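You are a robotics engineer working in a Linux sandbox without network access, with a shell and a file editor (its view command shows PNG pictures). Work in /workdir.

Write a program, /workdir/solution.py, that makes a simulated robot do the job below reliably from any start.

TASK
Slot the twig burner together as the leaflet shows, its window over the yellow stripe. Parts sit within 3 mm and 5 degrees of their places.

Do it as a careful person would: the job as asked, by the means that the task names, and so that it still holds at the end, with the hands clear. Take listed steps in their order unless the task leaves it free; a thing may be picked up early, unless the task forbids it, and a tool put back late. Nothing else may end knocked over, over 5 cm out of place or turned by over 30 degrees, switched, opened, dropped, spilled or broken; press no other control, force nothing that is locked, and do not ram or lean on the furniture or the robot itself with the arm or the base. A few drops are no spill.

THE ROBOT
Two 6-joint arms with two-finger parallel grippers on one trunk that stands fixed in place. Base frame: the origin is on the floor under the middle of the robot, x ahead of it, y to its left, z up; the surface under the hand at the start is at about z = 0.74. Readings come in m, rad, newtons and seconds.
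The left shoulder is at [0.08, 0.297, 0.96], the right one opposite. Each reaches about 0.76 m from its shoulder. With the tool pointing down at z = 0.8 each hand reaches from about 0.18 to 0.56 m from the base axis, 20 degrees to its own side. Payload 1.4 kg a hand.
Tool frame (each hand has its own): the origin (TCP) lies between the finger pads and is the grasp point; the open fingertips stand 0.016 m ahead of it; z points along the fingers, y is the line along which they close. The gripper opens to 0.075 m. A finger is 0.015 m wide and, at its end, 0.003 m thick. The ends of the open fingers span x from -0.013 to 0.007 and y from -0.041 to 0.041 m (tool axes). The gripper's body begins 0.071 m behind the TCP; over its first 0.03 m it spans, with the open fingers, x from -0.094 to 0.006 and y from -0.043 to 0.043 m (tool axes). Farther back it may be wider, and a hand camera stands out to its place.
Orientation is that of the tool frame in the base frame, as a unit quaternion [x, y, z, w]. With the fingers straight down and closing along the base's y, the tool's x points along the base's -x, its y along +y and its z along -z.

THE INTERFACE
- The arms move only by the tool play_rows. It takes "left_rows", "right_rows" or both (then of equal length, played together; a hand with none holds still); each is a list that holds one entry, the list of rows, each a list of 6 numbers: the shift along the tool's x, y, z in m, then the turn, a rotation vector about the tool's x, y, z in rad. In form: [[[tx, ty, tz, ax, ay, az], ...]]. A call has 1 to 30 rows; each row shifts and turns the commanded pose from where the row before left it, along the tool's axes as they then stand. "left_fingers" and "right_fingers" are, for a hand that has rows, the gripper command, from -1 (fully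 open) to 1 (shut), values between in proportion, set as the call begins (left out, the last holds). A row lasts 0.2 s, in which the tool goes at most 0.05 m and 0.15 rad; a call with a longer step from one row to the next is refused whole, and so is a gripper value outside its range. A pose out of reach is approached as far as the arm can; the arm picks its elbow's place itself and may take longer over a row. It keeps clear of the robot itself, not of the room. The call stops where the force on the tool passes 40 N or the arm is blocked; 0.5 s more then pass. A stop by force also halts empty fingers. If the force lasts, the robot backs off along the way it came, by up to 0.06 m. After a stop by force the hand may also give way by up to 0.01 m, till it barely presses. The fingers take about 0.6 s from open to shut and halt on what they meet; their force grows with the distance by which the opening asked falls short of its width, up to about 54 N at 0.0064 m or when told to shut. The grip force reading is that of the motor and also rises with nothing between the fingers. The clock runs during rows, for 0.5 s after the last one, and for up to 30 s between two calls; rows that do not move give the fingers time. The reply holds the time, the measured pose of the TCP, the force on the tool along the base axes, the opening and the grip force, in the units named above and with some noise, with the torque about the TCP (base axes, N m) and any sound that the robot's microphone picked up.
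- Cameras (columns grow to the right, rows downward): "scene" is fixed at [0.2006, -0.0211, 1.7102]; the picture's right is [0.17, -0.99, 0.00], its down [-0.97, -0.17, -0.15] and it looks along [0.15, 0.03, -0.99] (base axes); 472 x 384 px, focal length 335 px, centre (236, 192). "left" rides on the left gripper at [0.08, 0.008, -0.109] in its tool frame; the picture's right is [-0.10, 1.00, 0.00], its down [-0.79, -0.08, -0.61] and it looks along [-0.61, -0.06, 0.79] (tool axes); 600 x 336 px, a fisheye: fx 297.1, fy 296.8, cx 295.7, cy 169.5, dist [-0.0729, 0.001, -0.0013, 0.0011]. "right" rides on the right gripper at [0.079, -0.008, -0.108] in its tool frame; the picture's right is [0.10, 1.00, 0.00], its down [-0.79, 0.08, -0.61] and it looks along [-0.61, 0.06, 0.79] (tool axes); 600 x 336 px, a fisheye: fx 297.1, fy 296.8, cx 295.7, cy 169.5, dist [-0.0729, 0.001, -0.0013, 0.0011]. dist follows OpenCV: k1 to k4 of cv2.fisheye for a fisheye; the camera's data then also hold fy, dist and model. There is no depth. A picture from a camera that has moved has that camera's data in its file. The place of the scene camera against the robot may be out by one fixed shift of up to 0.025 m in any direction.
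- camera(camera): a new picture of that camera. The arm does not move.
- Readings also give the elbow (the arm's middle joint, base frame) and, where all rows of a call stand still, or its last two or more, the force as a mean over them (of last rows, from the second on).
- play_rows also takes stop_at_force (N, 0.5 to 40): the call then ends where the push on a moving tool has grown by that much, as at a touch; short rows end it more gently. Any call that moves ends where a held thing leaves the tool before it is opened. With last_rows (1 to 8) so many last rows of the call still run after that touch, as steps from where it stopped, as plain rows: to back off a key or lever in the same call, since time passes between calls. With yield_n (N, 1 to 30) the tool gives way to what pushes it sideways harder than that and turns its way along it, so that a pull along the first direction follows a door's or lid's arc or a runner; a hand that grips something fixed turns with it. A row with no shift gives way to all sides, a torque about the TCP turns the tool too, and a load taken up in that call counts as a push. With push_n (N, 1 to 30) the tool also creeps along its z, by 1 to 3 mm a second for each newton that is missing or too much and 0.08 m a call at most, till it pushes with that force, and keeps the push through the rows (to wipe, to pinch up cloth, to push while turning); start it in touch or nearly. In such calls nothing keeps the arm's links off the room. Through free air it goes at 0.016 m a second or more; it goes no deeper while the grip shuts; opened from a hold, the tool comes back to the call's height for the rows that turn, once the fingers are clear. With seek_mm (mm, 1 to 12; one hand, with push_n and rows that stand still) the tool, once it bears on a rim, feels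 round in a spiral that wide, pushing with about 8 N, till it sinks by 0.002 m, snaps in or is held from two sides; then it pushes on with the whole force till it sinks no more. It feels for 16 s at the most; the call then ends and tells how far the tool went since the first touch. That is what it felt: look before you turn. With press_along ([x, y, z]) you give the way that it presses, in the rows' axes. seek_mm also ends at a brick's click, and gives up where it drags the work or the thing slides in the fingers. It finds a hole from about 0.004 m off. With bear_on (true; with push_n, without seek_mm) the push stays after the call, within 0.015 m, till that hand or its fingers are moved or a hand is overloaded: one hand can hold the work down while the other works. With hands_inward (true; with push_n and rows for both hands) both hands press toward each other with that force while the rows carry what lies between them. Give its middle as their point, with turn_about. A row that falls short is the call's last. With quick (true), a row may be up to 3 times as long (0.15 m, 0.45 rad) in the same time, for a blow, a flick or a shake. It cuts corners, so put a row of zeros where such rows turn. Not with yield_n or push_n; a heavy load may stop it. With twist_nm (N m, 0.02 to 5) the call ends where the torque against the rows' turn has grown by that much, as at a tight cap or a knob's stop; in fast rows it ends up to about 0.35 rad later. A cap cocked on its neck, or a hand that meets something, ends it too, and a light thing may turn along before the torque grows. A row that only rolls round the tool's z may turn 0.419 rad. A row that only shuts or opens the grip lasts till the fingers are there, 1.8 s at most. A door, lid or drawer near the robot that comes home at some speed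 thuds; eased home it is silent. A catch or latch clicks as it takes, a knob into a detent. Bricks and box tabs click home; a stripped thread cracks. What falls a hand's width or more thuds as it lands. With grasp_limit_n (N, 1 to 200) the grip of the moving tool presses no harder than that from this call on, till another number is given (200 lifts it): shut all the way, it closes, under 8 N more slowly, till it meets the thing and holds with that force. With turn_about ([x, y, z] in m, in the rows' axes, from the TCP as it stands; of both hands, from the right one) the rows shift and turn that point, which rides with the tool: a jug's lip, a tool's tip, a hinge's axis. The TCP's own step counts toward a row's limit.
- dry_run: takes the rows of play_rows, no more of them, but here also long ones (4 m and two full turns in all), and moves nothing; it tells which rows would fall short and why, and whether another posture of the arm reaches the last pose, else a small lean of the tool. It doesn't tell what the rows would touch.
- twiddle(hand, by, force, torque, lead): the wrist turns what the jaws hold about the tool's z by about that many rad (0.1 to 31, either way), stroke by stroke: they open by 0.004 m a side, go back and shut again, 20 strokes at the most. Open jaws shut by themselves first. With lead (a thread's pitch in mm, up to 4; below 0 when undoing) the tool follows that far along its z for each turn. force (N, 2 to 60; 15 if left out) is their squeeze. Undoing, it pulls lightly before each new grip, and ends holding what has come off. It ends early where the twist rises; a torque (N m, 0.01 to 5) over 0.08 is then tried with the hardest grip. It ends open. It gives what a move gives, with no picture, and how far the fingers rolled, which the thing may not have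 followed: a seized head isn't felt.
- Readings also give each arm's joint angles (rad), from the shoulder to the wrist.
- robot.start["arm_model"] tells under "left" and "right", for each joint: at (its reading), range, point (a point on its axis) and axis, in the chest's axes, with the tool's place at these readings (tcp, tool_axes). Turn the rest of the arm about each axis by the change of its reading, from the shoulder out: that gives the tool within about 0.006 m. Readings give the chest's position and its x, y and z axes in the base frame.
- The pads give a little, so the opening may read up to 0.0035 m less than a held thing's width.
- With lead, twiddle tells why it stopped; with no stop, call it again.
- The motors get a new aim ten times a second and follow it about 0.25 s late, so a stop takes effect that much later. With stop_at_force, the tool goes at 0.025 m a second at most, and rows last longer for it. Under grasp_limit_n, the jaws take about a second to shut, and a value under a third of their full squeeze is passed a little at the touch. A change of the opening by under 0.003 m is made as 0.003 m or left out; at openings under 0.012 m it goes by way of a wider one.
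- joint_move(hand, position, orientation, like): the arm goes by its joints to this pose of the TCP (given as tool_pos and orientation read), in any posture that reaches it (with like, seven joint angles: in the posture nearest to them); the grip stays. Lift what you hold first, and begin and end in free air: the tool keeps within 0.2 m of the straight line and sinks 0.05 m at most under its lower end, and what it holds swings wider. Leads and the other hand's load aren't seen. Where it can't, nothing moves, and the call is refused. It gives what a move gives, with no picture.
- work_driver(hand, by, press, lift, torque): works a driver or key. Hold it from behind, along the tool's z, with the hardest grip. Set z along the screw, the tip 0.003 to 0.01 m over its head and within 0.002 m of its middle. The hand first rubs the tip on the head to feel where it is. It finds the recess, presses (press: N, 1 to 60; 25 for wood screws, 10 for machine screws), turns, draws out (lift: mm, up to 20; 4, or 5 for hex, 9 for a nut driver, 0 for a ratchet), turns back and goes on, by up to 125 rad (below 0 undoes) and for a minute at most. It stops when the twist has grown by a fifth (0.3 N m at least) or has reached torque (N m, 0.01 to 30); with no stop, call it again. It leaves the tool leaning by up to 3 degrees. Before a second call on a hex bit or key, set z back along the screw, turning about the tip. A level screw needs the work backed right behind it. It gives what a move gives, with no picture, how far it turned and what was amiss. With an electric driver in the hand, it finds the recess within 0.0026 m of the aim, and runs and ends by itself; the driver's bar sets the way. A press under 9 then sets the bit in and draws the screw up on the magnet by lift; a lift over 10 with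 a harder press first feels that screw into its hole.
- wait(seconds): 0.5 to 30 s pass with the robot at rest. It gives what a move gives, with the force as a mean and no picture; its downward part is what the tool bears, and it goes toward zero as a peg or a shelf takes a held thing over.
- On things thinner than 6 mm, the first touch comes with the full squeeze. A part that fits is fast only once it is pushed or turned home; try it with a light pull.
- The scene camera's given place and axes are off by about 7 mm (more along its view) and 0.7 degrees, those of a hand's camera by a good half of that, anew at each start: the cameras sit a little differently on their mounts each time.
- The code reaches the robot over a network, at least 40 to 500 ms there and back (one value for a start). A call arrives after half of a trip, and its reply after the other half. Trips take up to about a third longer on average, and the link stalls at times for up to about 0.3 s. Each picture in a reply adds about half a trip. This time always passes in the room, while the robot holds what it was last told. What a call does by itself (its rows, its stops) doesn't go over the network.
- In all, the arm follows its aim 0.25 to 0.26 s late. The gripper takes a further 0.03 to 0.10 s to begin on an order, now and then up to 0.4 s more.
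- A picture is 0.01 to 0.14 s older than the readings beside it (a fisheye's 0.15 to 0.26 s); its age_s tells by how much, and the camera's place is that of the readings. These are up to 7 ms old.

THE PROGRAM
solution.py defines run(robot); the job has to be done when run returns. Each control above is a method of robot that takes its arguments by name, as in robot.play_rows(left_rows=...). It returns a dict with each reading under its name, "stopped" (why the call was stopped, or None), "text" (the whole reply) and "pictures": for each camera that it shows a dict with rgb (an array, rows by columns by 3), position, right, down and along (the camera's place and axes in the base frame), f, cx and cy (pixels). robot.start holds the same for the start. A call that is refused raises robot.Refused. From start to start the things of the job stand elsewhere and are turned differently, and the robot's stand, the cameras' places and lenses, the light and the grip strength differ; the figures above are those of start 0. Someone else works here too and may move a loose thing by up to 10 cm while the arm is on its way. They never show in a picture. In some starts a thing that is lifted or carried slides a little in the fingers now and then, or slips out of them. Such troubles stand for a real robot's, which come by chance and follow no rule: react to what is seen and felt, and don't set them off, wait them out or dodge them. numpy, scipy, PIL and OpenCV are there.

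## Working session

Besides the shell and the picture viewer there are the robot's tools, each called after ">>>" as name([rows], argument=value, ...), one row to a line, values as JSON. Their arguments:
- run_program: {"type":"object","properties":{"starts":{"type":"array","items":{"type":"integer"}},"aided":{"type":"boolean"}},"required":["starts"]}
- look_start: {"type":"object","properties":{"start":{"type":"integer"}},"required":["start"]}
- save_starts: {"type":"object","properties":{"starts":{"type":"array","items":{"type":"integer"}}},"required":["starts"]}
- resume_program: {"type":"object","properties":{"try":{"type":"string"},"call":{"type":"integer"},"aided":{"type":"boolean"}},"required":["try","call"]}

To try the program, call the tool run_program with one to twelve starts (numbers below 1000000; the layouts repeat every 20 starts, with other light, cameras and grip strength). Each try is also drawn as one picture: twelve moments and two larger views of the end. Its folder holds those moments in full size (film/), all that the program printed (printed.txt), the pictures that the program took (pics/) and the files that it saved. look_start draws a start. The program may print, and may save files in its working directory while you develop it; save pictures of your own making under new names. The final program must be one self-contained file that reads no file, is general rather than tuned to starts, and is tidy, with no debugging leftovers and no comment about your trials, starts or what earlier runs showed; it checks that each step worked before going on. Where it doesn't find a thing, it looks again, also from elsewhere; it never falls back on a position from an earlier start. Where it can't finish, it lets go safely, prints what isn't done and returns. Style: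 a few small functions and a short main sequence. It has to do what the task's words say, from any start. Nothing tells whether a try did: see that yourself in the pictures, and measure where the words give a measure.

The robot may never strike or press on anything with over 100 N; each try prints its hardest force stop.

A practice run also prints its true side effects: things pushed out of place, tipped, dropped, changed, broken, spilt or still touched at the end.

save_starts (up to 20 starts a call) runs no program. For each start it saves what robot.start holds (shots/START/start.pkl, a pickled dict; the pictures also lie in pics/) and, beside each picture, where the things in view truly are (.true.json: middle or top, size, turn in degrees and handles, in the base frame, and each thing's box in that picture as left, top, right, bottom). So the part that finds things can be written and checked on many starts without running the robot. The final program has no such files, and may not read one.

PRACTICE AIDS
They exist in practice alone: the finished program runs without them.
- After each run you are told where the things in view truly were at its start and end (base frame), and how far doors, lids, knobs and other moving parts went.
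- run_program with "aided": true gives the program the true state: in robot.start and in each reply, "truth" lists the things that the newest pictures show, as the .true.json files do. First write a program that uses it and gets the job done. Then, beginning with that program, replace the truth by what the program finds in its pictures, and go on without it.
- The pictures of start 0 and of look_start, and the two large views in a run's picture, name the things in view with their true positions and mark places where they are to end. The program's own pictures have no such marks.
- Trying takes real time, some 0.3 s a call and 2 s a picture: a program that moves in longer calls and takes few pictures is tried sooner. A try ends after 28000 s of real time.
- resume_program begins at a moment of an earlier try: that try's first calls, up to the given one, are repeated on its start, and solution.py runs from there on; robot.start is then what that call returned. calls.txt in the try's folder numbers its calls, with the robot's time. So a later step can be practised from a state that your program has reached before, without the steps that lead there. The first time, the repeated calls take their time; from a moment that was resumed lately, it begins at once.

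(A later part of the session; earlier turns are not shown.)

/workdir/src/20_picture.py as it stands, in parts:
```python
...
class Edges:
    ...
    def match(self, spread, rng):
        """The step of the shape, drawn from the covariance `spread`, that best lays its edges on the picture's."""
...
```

View /workdir/view/a.png

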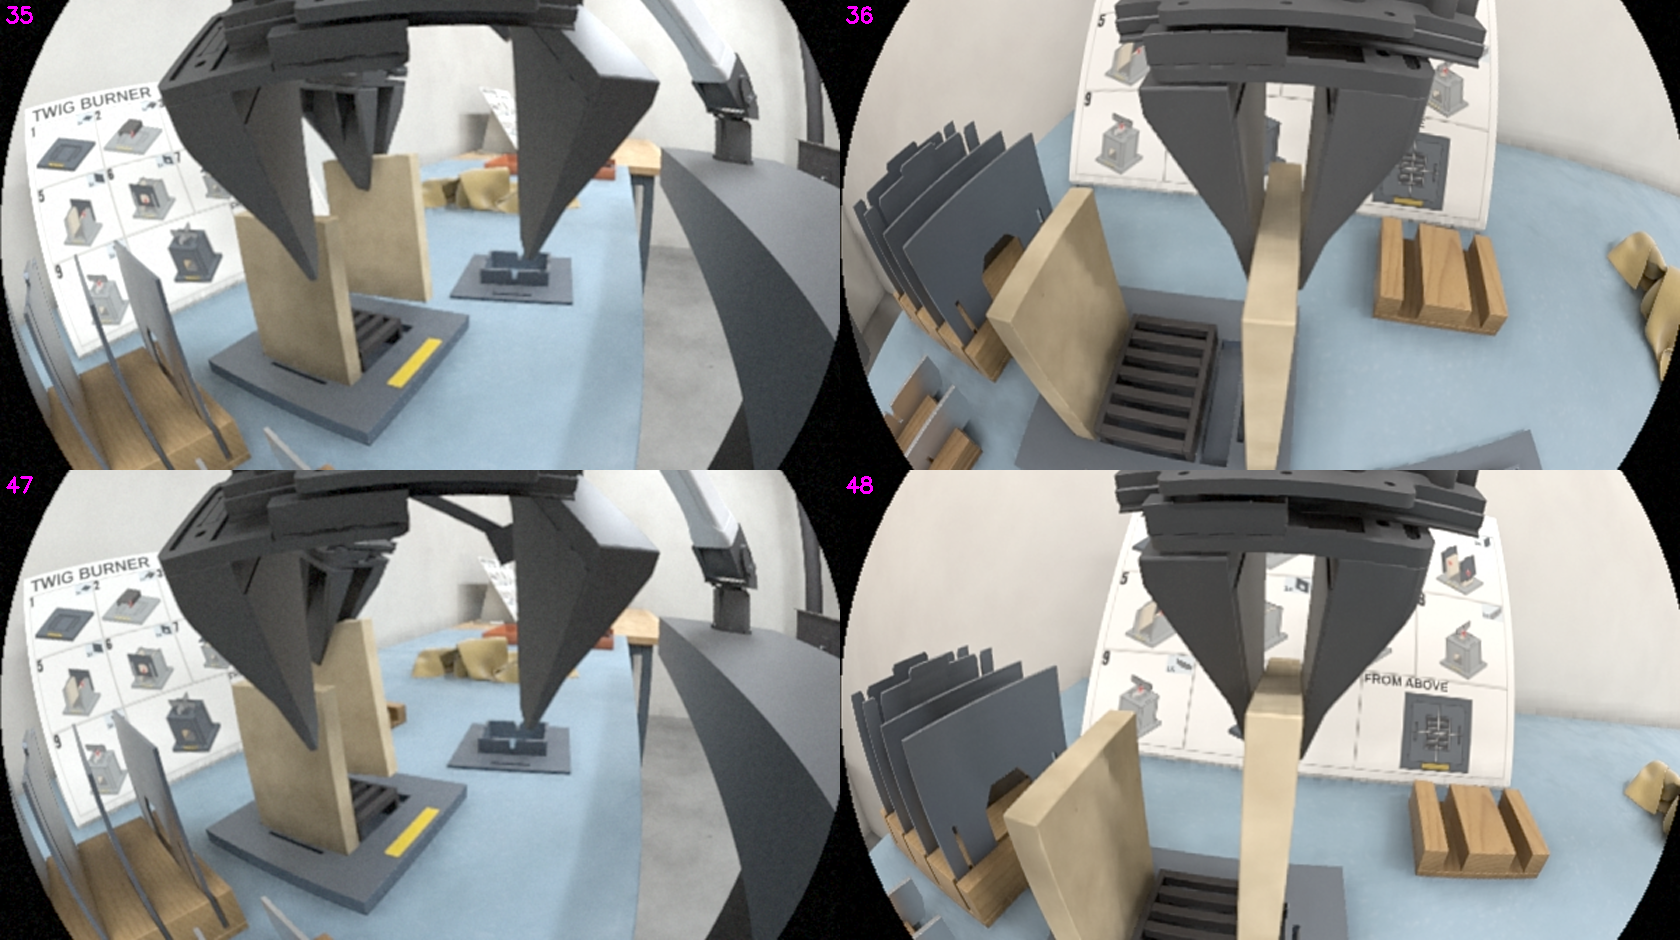

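```bash
cd /workdir && for s in 100 109 119; do ./fa 034_start$s flue 3; done | cut -c1-330; ./fa 034_start116 upper 2 | cut -c1-400; for s in 109 119; do ./fa 034_start$s window 1; done | cut -c1-1000;  ./fa 034_start112 plain 1 | cut -c1-1000; ./fa 034_start108 side 1; ./fa 034_start113 grate 1; grep -h -A12 'mark fit flue' runs/034_start1{00,19}/log.txt | grep -E '^look|steer|lower' | cut -c1-220
```

```text
100 f s0,0,2 l1,0,-4 l0,-2,-6 l0,-1,-6 M
100 f s0,0,3 l0,0,0 l0,1,0 s0,1,1 l0,1,-6 l0,0,-6 l0,0,-6 M
100 f s0,0,0 l0,0,-5 l0,-1,-6 l0,0,-6 L
109 f s0,0,0 l0,0,-0 l0,0,-0 s0,1,3 l-1,0,0 l-1,1,0 s0,-2,3 l0,-2,1 l0,-2,-0 s-1,1,2 l0,2,1 l0,2,0 s0,-1,2 l0,-2,0 l0,-2,0 M
109 f s0,-1,3 l-1,-1,1 l-1,0,0 s0,0,2 l0,0,-6 l0,0,-6 l0,0,-6 L
119 f s0,-1,2 l0,-1,1 l0,-1,1 s0,-1,2 l0,-1,1 l0,-1,0 s0,0,3 l0,-3,2 l0,-3,1 s0,2,3 l-1,0,1 l-1,0,1 s-1,-2,3 l-2,-4,2 l-2,-4,1 M
119 f s0,0,3 l-1,-1,-2 l-1,-1,-5 l0,-1,-6 M
119 f s0,0,2 l0,-1,1 l0,-2,1 s-1,0,5 l-1,0,-5 l-1,-1,-6 l-1,0,-7 L
116 u s0,0,6 l1,0,-7 l0,-3,-13 l-1,-3,-20 l-1,-3,-21 M
116 u s0,0,2 l-1,-1,-2 l0,0,-15 l0,-1,-24 l0,-1,-34 L
109 w s4,0,2 l5,0,-9 l5,0,-23 l4,-1,-35 l4,-1,-47 s-1,0,-52 V0.5:0,-1,-52 l-1,-1,-60 V-0.1:0,-1,-52 l0,-1,-60 l1,-1,-74 l1,-1,-80 l1,-1,-86 l1,-1,-97 l1,-1,-109 l1,-2,-110 l1,-2,-110 M
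119 w s5,0,5 l5,-1,-8 l5,0,-22 l5,0,-34 l4,-1,-48 s1,0,-51 V0.3:1,-1,-52 l0,-2,-60 l0,-1,-63 s-1,-1,-52 V-0.3:0,0,-52 l0,-1,-58 l0,-1,-62 l1,-1,-76 l1,0,-84 l0,-1,-97 l0,-1,-110 l0,-1,-110 l0,-1,-110 M
112 p s5,1,5 l4,1,-9 l4,0,-25 l5,0,-36 l5,0,-47 s3,0,-50 V3.4:3,1,-50 l3,1,-62 s0,0,-51 V0.2:-1,1,-51 l2,1,-57 l2,1,-59 s1,1,-51 V0.0:1,1,-51 l1,1,-58 l1,1,-59 s0,1,-52 V-0.1:1,0,-52 l0,1,-57 l1,1,-60 l-1,0,-74 l0,1,-83 l0,1,-97 l1,1,-109 l0,1,-110 l2,1,-110 M
108 r -5,-3,1 -5,-3,0 -4,-2,0 -4,-1,0 -4,1,-0 -3,3,-0 -6,-1,-0 M
108 l -3,-2,1 -3,-1,0 -4,0,0 -4,3,-3 -4,0,-3 -2,-1,-3 2,-1,-4 0,0,-7 L
113 f -4,-4,-4 -3,0,-5 -3,-1,-6 2,-1,-6 -4,-2,-2 M
look 108 l | foot plate ok n54 q0.71 d0.4/0.1 | flue top ok n259 q0.72 d0.5/0.2 | right side plate ok n59 q0.83 d0.4/0.1 | left side plate ok n107 q0.68 d0.7/0.3 | plain plate ok n60 q0.59 d0.4/0.5 | window plate ok n89 
look 109 r | flue top ok n363 q0.68 d0.0/0.0 | left side plate ok n34 q0.83 d0.1/0.1 
     steer rot (-0.1 0.1 0.0) lag (-4 -7 15 / -1.9 2.0 0.2) F (3.0 4.4 -5.2) sg 1 1 [0.  0.  2.5] [-0.1  0.   2.5]
     lower rot (-0.1 -0.1 0.1) lag (-5 -6 14 / -1.8 2.2 0.1) F (1.5 1.3 -4.0) sg 1 1 [ 0.   0.  -5.5  0. ] [ 0.9  0.1 -3.7]
     lower rot (-0.4 0.1 0.1) lag (-5 -5 10 / -1.5 2.0 0.0) F (0.8 -1.3 -0.6) sg 1 1 [  0.   0. -10.   0.] [-0.5 -1.6 -6.1]
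     lower rot (-0.2 0.1 0.2) lag (-5 -4 6 / -1.2 1.9 -0.2) F (-1.2 -1.3 0.1) sg 1 1 [  0.   0. -10.   0.] [-0.2 -0.7 -6.2]
look 110 r | flue top ok n339 q0.66 d0.1/0.0 
look 111 l | foot plate ok n53 q0.75 d0.0/0.1 | flue top ok n243 q0.71 d1.0/0.2 
look 118 l | foot plate ok n67 q0.75 d0.6/0.1 | flue top ok n262 q0.70 d1.9/0.2 | fire grate NO n14 q0.48 d0.0/0.0 | right side plate ok n61 q0.83 d0.2/0.3 | left side plate ok n111 q0.71 d0.3/0.1 | plain plate ok n60 q0
look 119 r | flue top ok n365 q0.68 d0.0/0.0 | left side plate ok n32 q0.55 d3.4/0.1 
     steer rot (0.2 -0.2 -0.1) lag (4 5 11 / 1.2 -1.3 -0.1) F (-0.2 1.2 -2.9) sg -1 -1 [0.  0.  2.5] [-0.4 -0.8  1.6]
     lower rot (0.2 -0.2 -0.1) lag (4 5 5 / 1.0 -1.1 -0.0) F (-0.8 0.3 -1.1) sg -1 -1 [ 0.   0.  -5.5  0. ] [-0.4 -0.7  1.2]
     lower rot (0.3 -0.3 -0.1) lag (4 4 -2 / 0.7 -0.8 0.1) F (1.1 1.3 4.0) sg -1 -1 [ 0.   0.  -5.5  0. ] [-0.5 -0.8  0.7]
     steer rot (0.3 -0.2 -0.1) lag (4 2 12 / 1.1 -1.4 0.2) F (1.4 0.5 -2.6) sg -1 -1 [0.  0.8 2.5] [-0.4 -0.8  2.1]
     lower rot (0.8 -0.4 0.2) lag (3 1 5 / 0.3 -1.0 0.1) F (0.6 1.4 -0.3) sg -1 -1 [ 0.   0.8 -5.5  0. ] [-0.5 -1.3  1.1]
     lower rot (0.9 -0.2 0.3) lag (3 -1 -0 / -0.6 -0.7 -0.3) F (-0.5 -0.2 0.4) sg -1 -1 [ 0.   0.8 -5.5  0. ] [-0.5 -1.3  0.4]
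     steer rot (0.0 0.1 0.1) lag (2 6 13 / 1.1 -1.6 -0.4) F (-0.1 0.6 -3.7) sg -1 -1 [ 0.  -0.8  2.5] [ 0.2 -0.5  3.2]
     lower rot (0.3 -0.1 -0.1) lag (4 5 5 / 0.9 -1.6 -0.3) F (1.4 0.5 0.7) sg -1 -1 [ 0.  -0.8 -5.5  0. ] [ 0.4 -2.7  1.9]
     lower rot (0.6 -0.3 -0.1) lag (4 3 -1 / 0.2 -1.3 -0.2) F (0.4 0.8 3.0) sg -1 -1 [ 0.  -0.8 -5.5  0. ] [ 0.5 -2.9  0.8]
```

```bash
cd /workdir && grep -h '> tried' runs/034*/log.txt | sed 's/  */ /g; s/\[ /\[/g; s/ sd .*call/ call/' | awk '{print}' > /tmp/tried; for s in 100 109 112 119; do grep -E '> (tried|missed|left)|mark fit' runs/034_start$s/log.txt | grep -B1 -A3 'tried' | sed 's/  */ /g; s/\[ /\[/g; s/ sd .*call/ call/' | grep -B2 missed | grep -E 'tried|mark' ; done; python3 - <<'E'
import re,glob,numpy as np
R={}
for f in glob.glob('/workdir/runs/034*/log.txt'):
    for l in open(f):
        if l.startswith('== mark fit'): n=' '.join(l.split()[3:-2])
        m=re.match(r'  > (tried|left) off \[([^]]*)\] \[([^]]*)\]',l)
        if m: R.setdefault((n,m[1]),[]).append([float(x) for x in (m[2]+' '+m[3]).split()])
np.set_printoptions(precision=1,suppress=True,linewidth=200)
for k,v in R.items():
    v=np.array(v); v=v[np.abs(v[:,0])<20]; print(k,len(v),'z',np.sort(v[:,2]),'max xy',np.abs(v[:,:2]).max(0),np.abs(v[:,3:]).max(0))
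E
cat /tmp/bs.out
```

```text
== mark fit flue top call 365
 > tried off [-0.8 -1. 2.3] [-0.5 0.4 0.2] call 378
== mark fit window plate call 335
== mark fit flue top call 435
== mark fit plain plate call 270
== mark fit window plate call 332
 > tried off [-0.2 0.5 2.9] [-0.4 0.3 0.1] call 364
== mark fit flue top call 426
 > tried off [0.5 1.3 2.7] [0.8 -0.7 0.2] call 479
('fire grate', 'tried') 11 z [-0.3 -0.3 -0.2 -0.2 -0.1  0.  -0.  -0.   0.1  0.2  0.2] max xy [0.8 0.5] [0.5 0.7 0.5]
('fire grate', 'left') 11 z [-0.4 -0.4 -0.4 -0.3 -0.3 -0.2 -0.1 -0.1 -0.1 -0.1 -0.1] max xy [0.5 0.5] [0.5 0.3 0.4]
('left liner', 'tried') 10 z [-1.  -0.4 -0.3 -0.1 -0.1  0.   0.1  0.2  0.3  1.3] max xy [3.3 0.5] [0.6 0.4 0.3]
('left liner', 'left') 10 z [-0.9 -0.6 -0.3 -0.2 -0.2 -0.2 -0.1 -0.   0.   1.2] max xy [2.7 0.6] [0.3 0.7 0.4]
('right liner', 'tried') 10 z [-0.8 -0.5 -0.4 -0.4 -0.4 -0.3 -0.3 -0.2 -0.   0.3] max xy [1.7 0.2] [0.4 0.7 0.3]
('right liner', 'left') 10 z [-0.5 -0.5 -0.4 -0.4 -0.3 -0.3 -0.2 -0.2 -0.2 -0.2] max xy [1.6 0.3] [0.2 0.3 0.3]
('right side plate', 'tried') 10 z [0.  0.  0.  0.1 0.1 0.1 0.3 0.3 0.3 0.4] max xy [0.8 0.7] [0.7 0.3 0.5]
('right side plate', 'left') 10 z [-0.   0.   0.1  0.1  0.1  0.2  0.2  0.2  0.3  0.3] max xy [1.1 0.4] [6.3 0.2 0.5]
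('left side plate', 'tried') 10 z [-0.2 -0.2 -0.2 -0.1  0.  -0.   0.1  0.4  0.5  0.7] max xy [1.2 1.6] [0.3 0.5 0.3]
('left side plate', 'left') 10 z [-0.5 -0.1 -0.   0.   0.1  0.2  0.2  0.3  0.6  0.7] max xy [1.6 1.1] [6.4 0.7 0.4]
('plain plate', 'tried') 9 z [-1.4 -0.6 -0.5 -0.1  0.3  0.5  0.5  0.6  1.7] max xy [1.9 1.3] [1.2 0.6 1. ]
('plain plate', 'left') 9 z [-0.9 -0.5 -0.2 -0.1  0.4  0.6  0.8  0.8  2. ] max xy [2.  1.4] [0.9 0.6 1. ]
('window plate', 'tried') 10 z [-0.3  0.1  0.2  0.3  0.5  0.6  0.9  1.2  1.4  2.9] max xy [1.8 1.6] [1.  0.8 0.4]
('window plate', 'left') 9 z [-0.1  0.1  0.1  0.2  0.4  0.4  0.4  0.7  1.3] max xy [1.2 1.6] [0.9 0.5 0.3]
('flue top', 'tried') 11 z [0.6 0.6 0.8 0.9 1.4 1.5 1.6 1.6 2.  2.3 2.7] max xy [1.2 1.8] [0.8 0.7 0.2]
('flue top', 'left') 9 z [0.6 0.7 0.7 0.7 0.8 1.  1.  1.1 1.5] max xy [0.7 2. ] [0.4 0.4 0.3]
('lower pot bar', 'tried') 9 z [-1.2 -1.1 -1.1 -1.  -0.9 -0.8 -0.6 -0.1  0.3] max xy [1.2 0.8] [0.2 0.3 0.2]
('lower pot bar', 'left') 9 z [-1.8 -1.4 -1.4 -1.1 -1.  -1.  -1.  -0.7 -0.6] max xy [1.  0.8] [1.7 0.4 0.2]
('upper pot bar', 'tried') 9 z [-1.3 -1.3 -1.2 -1.  -0.9 -0.9 -0.8 -0.7 -0.7] max xy [0.9 1. ] [0.2 0.2 0.3]
('upper pot bar', 'left') 9 z [-1.1 -1.1 -1.  -1.  -0.9 -0.9 -0.7 -0.7 -0.7] max xy [1.  0.5] [0.3 0.2 0.3]
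```

```bash
cd /workdir && cat /tmp/bs.out | tail -20; ls; wc -l src/*.py
```

```text
bs.py
build.py
cal.pkl
dev.py
devtail.py
e1.py
e2.py
e3.py
e4.py
e5.py
e6.py
e7.py
e8.py
ed.py
exp1.py
exp2.py
exp3.py
exp4.py
exp5.py
exp6.py
exp_motion.py
fa
footfits.pkl
fs.py
geo0.py
lay.py
lay_t.py
lg
lib0.py
names.py
pics
plot.py
rect.py
res.py
res2.py
res3.py
runs
shots
show.py
sm
solution.py
src
src_026
src_028
src_032
st.py
start0
t1.py
t10.py
t11.py
t12.py
t13.py
t14.py
t15.py
t16.py
t17.py
t18.py
t19.py
t2.py
t20.py
t21.py
t22.py
t23.py
t24.py
t25.py
t26.py
t27.py
t28.py
t29.py
t3.py
t30.py
t31.py
t32.py
t4.py
t5.py
t6.py
t7.py
t8.py
t9.py
view
zoom.py
   78 src/00_head.py
   72 src/10_shape.py
   62 src/15_parts.py
  110 src/20_picture.py
   98 src/30_belief.py
   69 src/35_part.py
  205 src/40_arm.py
  164 src/50_bench.py
   87 src/55_search.py
  160 src/60_plan.py
  190 src/65_fitting.py
  325 src/70_job.py
 1620 total
```

```bash
cd /workdir && cat src/00_head.py src/10_shape.py src/15_parts.py src/20_picture.py
```

```text
from collections import namedtuple
from contextlib import suppress
from itertools import product

import cv2
import numpy as np
from scipy.linalg import block_diag
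from scipy.ndimage import gaussian_filter1d
from scipy.sparse.csgraph import dijkstra
from scipy.spatial.transform import Rotation

MM, DEG = 1e-3, np.pi / 180
X, Y, Z = np.eye(3)
TABLE = 0.74
DOWN = np.diag([-1., 1, -1, 1])


class Trouble(Exception):
    """A step that could not be done."""


class Slip(Exception):
    """The held part has left the fingers."""


# ---------------------------------------------------------------- poses

def pose(shift=(0, 0, 0), turn=(0, 0, 0)):
    """A 4 x 4 pose from a shift and a rotation vector or matrix."""
    turn = np.asarray(turn, float)
    result = np.eye(4)
    result[:3, :3] = turn if turn.ndim == 2 else cv2.Rodrigues(turn)[0]
    result[:3, 3] = shift
    return result


def inverse(a):
    return np.linalg.inv(a)


def carry(a, points):
    """Points that are given in the frame `a`, in the frame that `a` is given in."""
    return points @ a[:3, :3].T + a[:3, 3]


def raised(a, height):
    return pose(height * Z) @ a


def pointing(point, yaw, pitch):
    """A tool pose with the fingers down, pitched forward and then turned about the vertical (degrees)."""
    return pose(point, yaw * DEG * Z) @ pose(turn=-pitch * DEG * Y) @ DOWN


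def step_of(a):
    """The shift and the rotation vector of a pose, as six numbers."""
    return np.r_[a[:3, 3], Rotation.from_matrix(a[:3, :3]).as_rotvec()]


def stepped(a, step):
    return a @ pose(step[:3], step[3:])


def adjoint(a):
    """Takes a small step in the frame `a` to the same motion in the frame that `a` is given in."""
    turn = a[:3, :3]
    return np.block([[turn, np.cross(a[:3, 3], turn.T).T], [np.zeros((3, 3)), turn]])


def between(a, b, count):
    """So many even steps on the straight way from one pose to another."""
    step = step_of(inverse(a) @ b)
    return [stepped(a, step * (k + 1) / count) for k in range(count)]


def unit(v):
    return v / (np.linalg.norm(v, axis=-1, keepdims=True) + 1e-12)


# ---------------------------------------------------------------- shapes (mm)

def rectangle(u0, u1, v0, v1):
    return [(u0, v0), (u1, v0), (u1, v1), (u0, v1)]


def mirrored(half):
    """A symmetric outline from its right half, given from the bottom up."""
    return list(half) + [(-u, v) for u, v in half[::-1]]


def prism(outline, low, high, axes='xyz', holes=()):
    """The faces of an outline with holes that is drawn out along the last of the axes."""
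    basis = np.array([np.eye(3)['xyz'.index(a)] for a in axes])
    loops = [np.array(outline, float)] + [np.array(hole[::-1], float) for hole in holes]
    below, above = ([np.c_[loop, np.full(len(loop), w)] @ basis for loop in loops] for w in (low, high))
    faces = [above, [loop[::-1] for loop in below]]
    for a, b in zip(below, above):
        faces += [[np.array([a[i - 1], a[i], b[i], b[i - 1]])] for i in range(len(a))]
    return faces if np.linalg.det(basis) > 0 else [[loop[::-1] for loop in face] for face in faces]


def block(x0, x1, y0, y1, z0, z1):
    return prism(rectangle(x0, x1, y0, y1), z0, z1)


class Shape:
    """Flat faces, which hide what lies behind them, and short pieces of their edges, which are looked for."""

    def __init__(self, faces, plain=(), piece=7):
        self.faces = faces
        loops = [(i, loop * MM) for i, face in enumerate(faces + list(plain)) for loop in face]
        self.a = np.vstack([loop for _, loop in loops])
        self.b = np.vstack([np.roll(loop, -1, 0) for _, loop in loops])
        self.face = np.concatenate([np.full(len(loop), i) for i, loop in loops])
        self.first = np.flatnonzero(np.diff(self.face, prepend=-1))
        self.normal = unit(np.add.reduceat(np.cross(self.a, self.b), self.first))
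        self.middle, self.half = (self.a.max(0) + self.a.min(0)) / 2, np.ptp(self.a, axis=0) / 2
        self.radius = np.linalg.norm(self.a - self.middle, axis=1).max()
        gap = np.abs(self.a[:, None] - self.b).sum(2) + np.abs(self.b[:, None] - self.a).sum(2)
        self.beside = np.where(gap.min(1) < 1e-7, self.face[gap.argmin(1)], -1)
        length = np.linalg.norm(self.b - self.a, axis=1) / MM
        flat = (np.sum(self.normal[self.face] * self.normal[self.beside], 1) > 0.97) & (self.beside >= 0)
        wanted = (self.face < len(faces)) & (self.face > self.beside) & (length > 1.5) & ~flat
        count = np.where(wanted, np.ceil(length / piece), 0).astype(int)
        self.edge = np.repeat(np.arange(len(count)), count)
        self.share = np.concatenate([(np.arange(n) + 0.5) / max(n, 1) for n in count])
        along = (self.b - self.a)[self.edge]
        self.point = self.a[self.edge] + along * self.share[:, None]
        self.reach = along / count[self.edge, None] / 2

    def hides(self, eye, points):
        """Which of the points lie behind this shape, seen from the eye (all in its own frame)."""
        hidden = np.zeros(len(points), bool)
        rays = points - eye
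        near = np.linalg.norm(np.cross(unit(rays), self.middle - eye), axis=1) < self.radius
        height = np.sum((eye - self.a[self.first]) * self.normal, 1)
        front = height > 0
        if not near.any() or not front.any():
            return hidden
        rays, use = rays[near], front[self.face]
        depth = -height[front] / np.minimum(rays @ self.normal[front].T, -1e-12)
        ahead = depth < 1 - 0.4 * MM / np.linalg.norm(rays, axis=1, keepdims=True)
        a, b = self.a[use] - eye, self.b[use] - eye
        across = np.cross(rays, (0.31, 0.52, 0.79))
        above_a, above_b = across @ a.T > 0, across @ b.T > 0
        crossing = (above_a != above_b) & ((rays @ np.cross(a, b).T > 0) == above_a)
        starts = np.flatnonzero(np.diff(self.face[use], prepend=-1))
        hidden[near] = (np.logical_xor.reduceat(crossing, starts, axis=1) & ahead).any(1)
        return hidden


STRIPE = (-70.85, -60.85, -30, 30)


def sheet(half, holes=()):
    return Shape(prism(mirrored(half), -1.5, 1.5, 'xzy', holes), piece=6)


def foot_shape():
    holes = [rectangle(-41.6, 41.6, *y) for y in ((-43.2, -29.2), (-26.5, 26.5), (29.2, 43.2))]
    holes += [rectangle(-25.7, 25.7, y - 2, y + 2) for y in (-48.05, 48.05)]
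    stripe = [np.c_[rectangle(*STRIPE), np.full(4, 12.05)]]
    return Shape(prism(rectangle(-75, 75, -75, 75), 0, 12, holes=holes) + [stripe], block(-44, 44, -52, 52, 0, 4))


def grate_shape():
    gaps = [rectangle(x - 3.5, x + 3.5, -22.3, 22.3) for x in (np.arange(6) - 2.5) * 12.7]
    top = prism(rectangle(-41, 41, -26, 26), 18, 24, holes=gaps)
    rails = prism(mirrored([(22.3, 18), (22.3, 0), (26, 0), (26, 24)]), -41, 41, 'yzx')
    return Shape(top[:2] + top[6:] + [face for face in rails if face[0][:, 2].min() < 18], piece=6)


def flue_shape():
    holes = [rectangle(-31, 31, -24.7, 24.7)] + [rectangle(-19, 19, y - 2.5, y + 2.5) for y in (-48, 48)]
    faces = prism(rectangle(-58, 58, -58, 58), 0, 3, holes=holes)
    for half, (low, high), axes in ((33.9, (24.7, 27.7), 'xzy'), (24.7, (31, 33.9), 'yzx')):
        wall = mirrored([(half, 3), (half, 20), (4, 20), (2, 16), (2, 12)])
        faces += prism(wall, low, high, axes) + prism(wall, -high, -low, axes)
    return Shape(faces, piece=6)


def comb_shape(length, width, height, slots, gap):
    outline = [(-width / 2, 0), (width / 2, 0), (width / 2, height)]
    for y in sorted(slots, reverse=True):
        outline += [(y + gap / 2, height), (y + gap / 2, 6), (y - gap / 2, 6), (y - gap / 2, height)]
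    return Shape(prism(outline + [(-width / 2, height)], -length / 2, length / 2, 'yzx'))


def hand_shape(opening):
    """The two fingers, whose edges are looked for, and the rest of the hand, which only hides things."""
    def ring(side, z, near, far):
        inner = opening / 2 + 0.2 - 0.052 * z
        return np.array([(7.35, inner, z), (7.35, opening / 2 + near, z), (0.922 * z - 17.2, opening / 2 + far, z),
                         (0.922 * z - 17.2, inner, z)]) * (1, side, 1)

    fingers, rest = [], block(-94, 8, -50, 50, -101, -66) + block(-78, -10, -34, 34, -270, -101)
    for side in (1, -1):
        rings = [ring(side, 13.9, 2.95, 2), ring(side, -12.6, 7.5, 3.5), ring(side, -50, 22.8, 8)]
        loops = [rings[0]] + [np.array([a[i], a[i - 1], b[i - 1], b[i]]) for a, b in zip(rings, rings[1:]) for i in range(4)]
        fingers += [[loop[::side]] for loop in loops]
        rest += block(-90, 8, *sorted((side * (opening / 2 + 2), side * (opening / 2 + 24))), -66, -50)
    return Shape(fingers, rest + block(-20, 12, -65, 65, -80, -64) + block(68, 94, -20, 20, -135, -114), piece=4)


SIDE_PLATE = [(23, 0), (25, 3.5), (25, 7), (62, 7), (62, 117), (52, 117), (49.9, 111.5), (49.9, 62), (46.1, 62),
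              (46.1, 111.5), (44, 117), (18, 117), (18, 120.4), (16.5, 124)]
END_PLATE = [(44.1, 0), (46.1, 5.5), (46.1, 55.3), (49.9, 55.3), (49.9, 5.5), (51.9, 0), (62, 0), (62, 110)]
WINDOW = mirrored([(22, 18), (22, 51), (11, 62)])
LOWER_BAR = [(28, 0), (30, 5), (50, 5), (56, 17), (56, 33), (3.9, 33), (2, 28), (2, 17)]
UPPER_BAR = [(2, 17), (2, 5), (3.9, 0), (22, 0), (24, 5), (50, 5), (56, 17), (56, 33)]



# ---------------------------------------------------------------- pictures

class Picture:
    """A picture with its lens."""

    def __init__(self, data):
        self.data = data
        axes = Rotation.from_matrix(np.array([data['right'], data['down'], data['along']]).T).as_matrix()
        self.given = pose(data['position'], axes)
        self.rgb = np.asarray(data['rgb'], np.float32)
        self.height, self.width = self.rgb.shape[:2]
        pale = self.rgb.min(2) * (self.rgb.max(2) < 250)
        white = self.rgb[pale >= np.percentile(pale, 95)].mean(0)
        red, green, blue = np.moveaxis(255 * (self.rgb / 255 * np.clip(white.mean() / white, 0.87, 1.15)) ** 2.2, 2, 0)
        tint = cv2.GaussianBlur(np.dstack([red - blue, red + blue - 2 * green]), (0, 0), 0.7)
        self.tones = np.dstack([(red + green + blue) / 3, tint[..., 0] * 0.7, tint[..., 1] * 0.3])

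    def project(self, points):
        """Pixels of points that are given in the camera's frame."""
        d, flat = self.data, points[..., :2]
        if 'dist' not in d:
            return flat / np.maximum(points[..., 2:], 1e-3) * d['f'] + (d['cx'], d['cy'])
        radius = np.linalg.norm(flat, axis=-1, keepdims=True) + 1e-12
        angle = np.arctan2(radius, points[..., 2:])
        bent = angle * np.polyval(np.r_[d['dist'][::-1], 1], np.minimum(angle, 1.5) ** 2)
        return flat / radius * bent * (d['f'], d['fy']) + (d['cx'], d['cy'])

    def shows(self, pixels, border=3):
        u, v = pixels[..., 0], pixels[..., 1]
        inside = (u > border) & (v > border) & (u < self.width - 1 - border) & (v < self.height - 1 - border)
        if 'dist' in self.data:
            inside &= np.hypot(u - self.data['cx'], v - self.data['cy']) < 296 - border
        return inside

    def read(self, image, pixels):
        flat = pixels.reshape(len(pixels), -1, 2).astype(np.float32)
        values = cv2.remap(image, flat, None, cv2.INTER_LINEAR, borderMode=cv2.BORDER_REPLICATE)
        return values.reshape(pixels.shape[:-1] + image.shape[2:])


class Edges:
    """The edge pieces of a shape that a picture should show, and the steps of tone found across each."""

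    def __init__(self, picture, shape, place, others):
        """`place` is the shape's pose in the camera's frame; `others` lists shapes with such poses."""
        eye = inverse(place)[:3, 3]
        sight = unit(eye - shape.point)
        faces = np.c_[shape.face[shape.edge], shape.beside[shape.edge]]
        facing = np.where(faces >= 0, np.sum(shape.normal[faces] * sight[:, None], 2), -1)
        points = carry(place, shape.point)
        pixel = picture.project(points)
        along = picture.project(carry(place, shape.point + shape.reach)) - pixel
        keep = np.flatnonzero((facing.max(1) > 0.02) & picture.shows(pixel) & (np.linalg.norm(along, axis=1) > 1))
        for other, other_place in others:
            back = inverse(other_place)
            keep = keep[~other.hides(back[:3, 3], carry(back, points[keep]))]
        self.picture, self.index, self.pixel, self.along = picture, keep, pixel[keep], along[keep]
        self.across = unit(self.along) @ np.array([[0, 1], [-1, 0]])
        moved = [picture.project(points[keep] + 1e-5 * axis) for axis in place[:3, :3].T]
        slope = np.stack([np.sum((m - self.pixel) * self.across, 1) / 1e-5 for m in moved], 1)
        self.slope = np.c_[slope, np.cross(shape.point[keep], slope)]

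    def search(self, span, most=6):
        """Finds the strongest steps within `span` pixels of each piece."""
        offsets = np.arange(-np.ceil(span) - 3, np.ceil(span) + 3.1, 0.5)
        grid = (self.pixel[:, None, None] + offsets[:, None, None] * self.across[:, None, None]
                + np.linspace(-0.8, 0.8, 5)[:, None] * self.along[:, None, None])
        profile = self.picture.read(self.picture.tones, grid).mean(2)
        change = 2 * gaussian_filter1d(profile, 1.2, axis=1, order=1)
        size = np.linalg.norm(change, axis=2) * self.picture.shows(grid[:, :, 2], 1)
        level = 2.2 * gaussian_filter1d(profile[..., 0], 3, axis=1)[:, 1:-1] + 6
        before, here, after = size[:, :-2], size[:, 1:-1], size[:, 2:]
        peaks = np.where((here > before) & (here >= after) & (before > 0) & (after > 0), here / level, 0)
        spot = offsets[1:-1] + 0.25 * (before - after) / np.minimum(before - 2 * here + after, -1e-9)
        order = np.argsort(-peaks, axis=1)[:, :most]
        self.size = np.take_along_axis(peaks, order, 1)
        self.offset = np.where(self.size > 0, np.take_along_axis(spot, order, 1), 1e3)
        self.worth = self.size ** 3 / (self.size ** 3 + 0.02 ** 3)
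        self.worth *= np.sqrt(self.size / (self.size.max(1, keepdims=True) + 1e-9))

    def weights(self, steps, blur):
        miss = self.offset - (steps @ self.slope.T)[..., None]
        return miss, self.worth * np.exp(-0.5 * np.minimum((miss / blur) ** 2, 50))

    def match(self, spread, rng):
        """The step of the shape, drawn from the covariance `spread`, that best lays its edges on the picture's."""
        wide = np.sqrt(np.sum(self.slope @ spread * self.slope, 1))
        span = np.clip(3 * np.percentile(wide, 80), 3, 45)
        self.search(span, int(4 + span / 4))
        root = np.linalg.cholesky(spread + 1e-14 * np.eye(6))
        prior = np.linalg.inv(root @ root.T)
        blur = np.clip(span / 10, 0.8, 2.5)
        line = np.arange(-span - 3, span + 3, 0.5)
        table = np.log1p(4 * np.sum(self.worth[:, None] * np.exp(-0.5 * ((self.offset[:, None] - line[:, None]) / blur) ** 2), 2))
        draws = rng.normal(size=(int(300 * span), 6))
        cell = np.clip((draws @ (self.slope @ root).T - line[0]) * 2 + 0.5, 0, len(line) - 1).astype(int)
        rough = table[np.arange(len(table)), cell].sum(1) / 4 - 0.5 * np.sum(draws ** 2, 1)
        steps = np.vstack([np.zeros(6), draws[np.argsort(-rough)[:30]] @ root.T])
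        for blur in np.r_[np.geomspace(blur, 0.6, 7), 0.6, 0.6]:
            miss, near = self.weights(steps, blur)
            share = near / (near.sum(2, keepdims=True) + 0.15)
            firm = np.einsum('hn,ni,nj->hij', share.sum(2), self.slope, self.slope, optimize=True) / (2 * blur) ** 2
            pull = np.sum(share * miss, 2) @ self.slope / (2 * blur) ** 2 - steps @ prior
            steps = steps + np.linalg.solve(firm + prior, pull[..., None])[..., 0]
        miss, near = self.weights(steps, 0.6)
        score = np.log1p(4 * near.sum(2)).sum(1) / 4 - 0.5 * np.sum(steps @ prior * steps, 1)
        best = score.argmax()
        self.step, self.firm = steps[best], firm[best]
        self.met = near[best].sum(1) / (near[best].sum(1) + 0.15)
```

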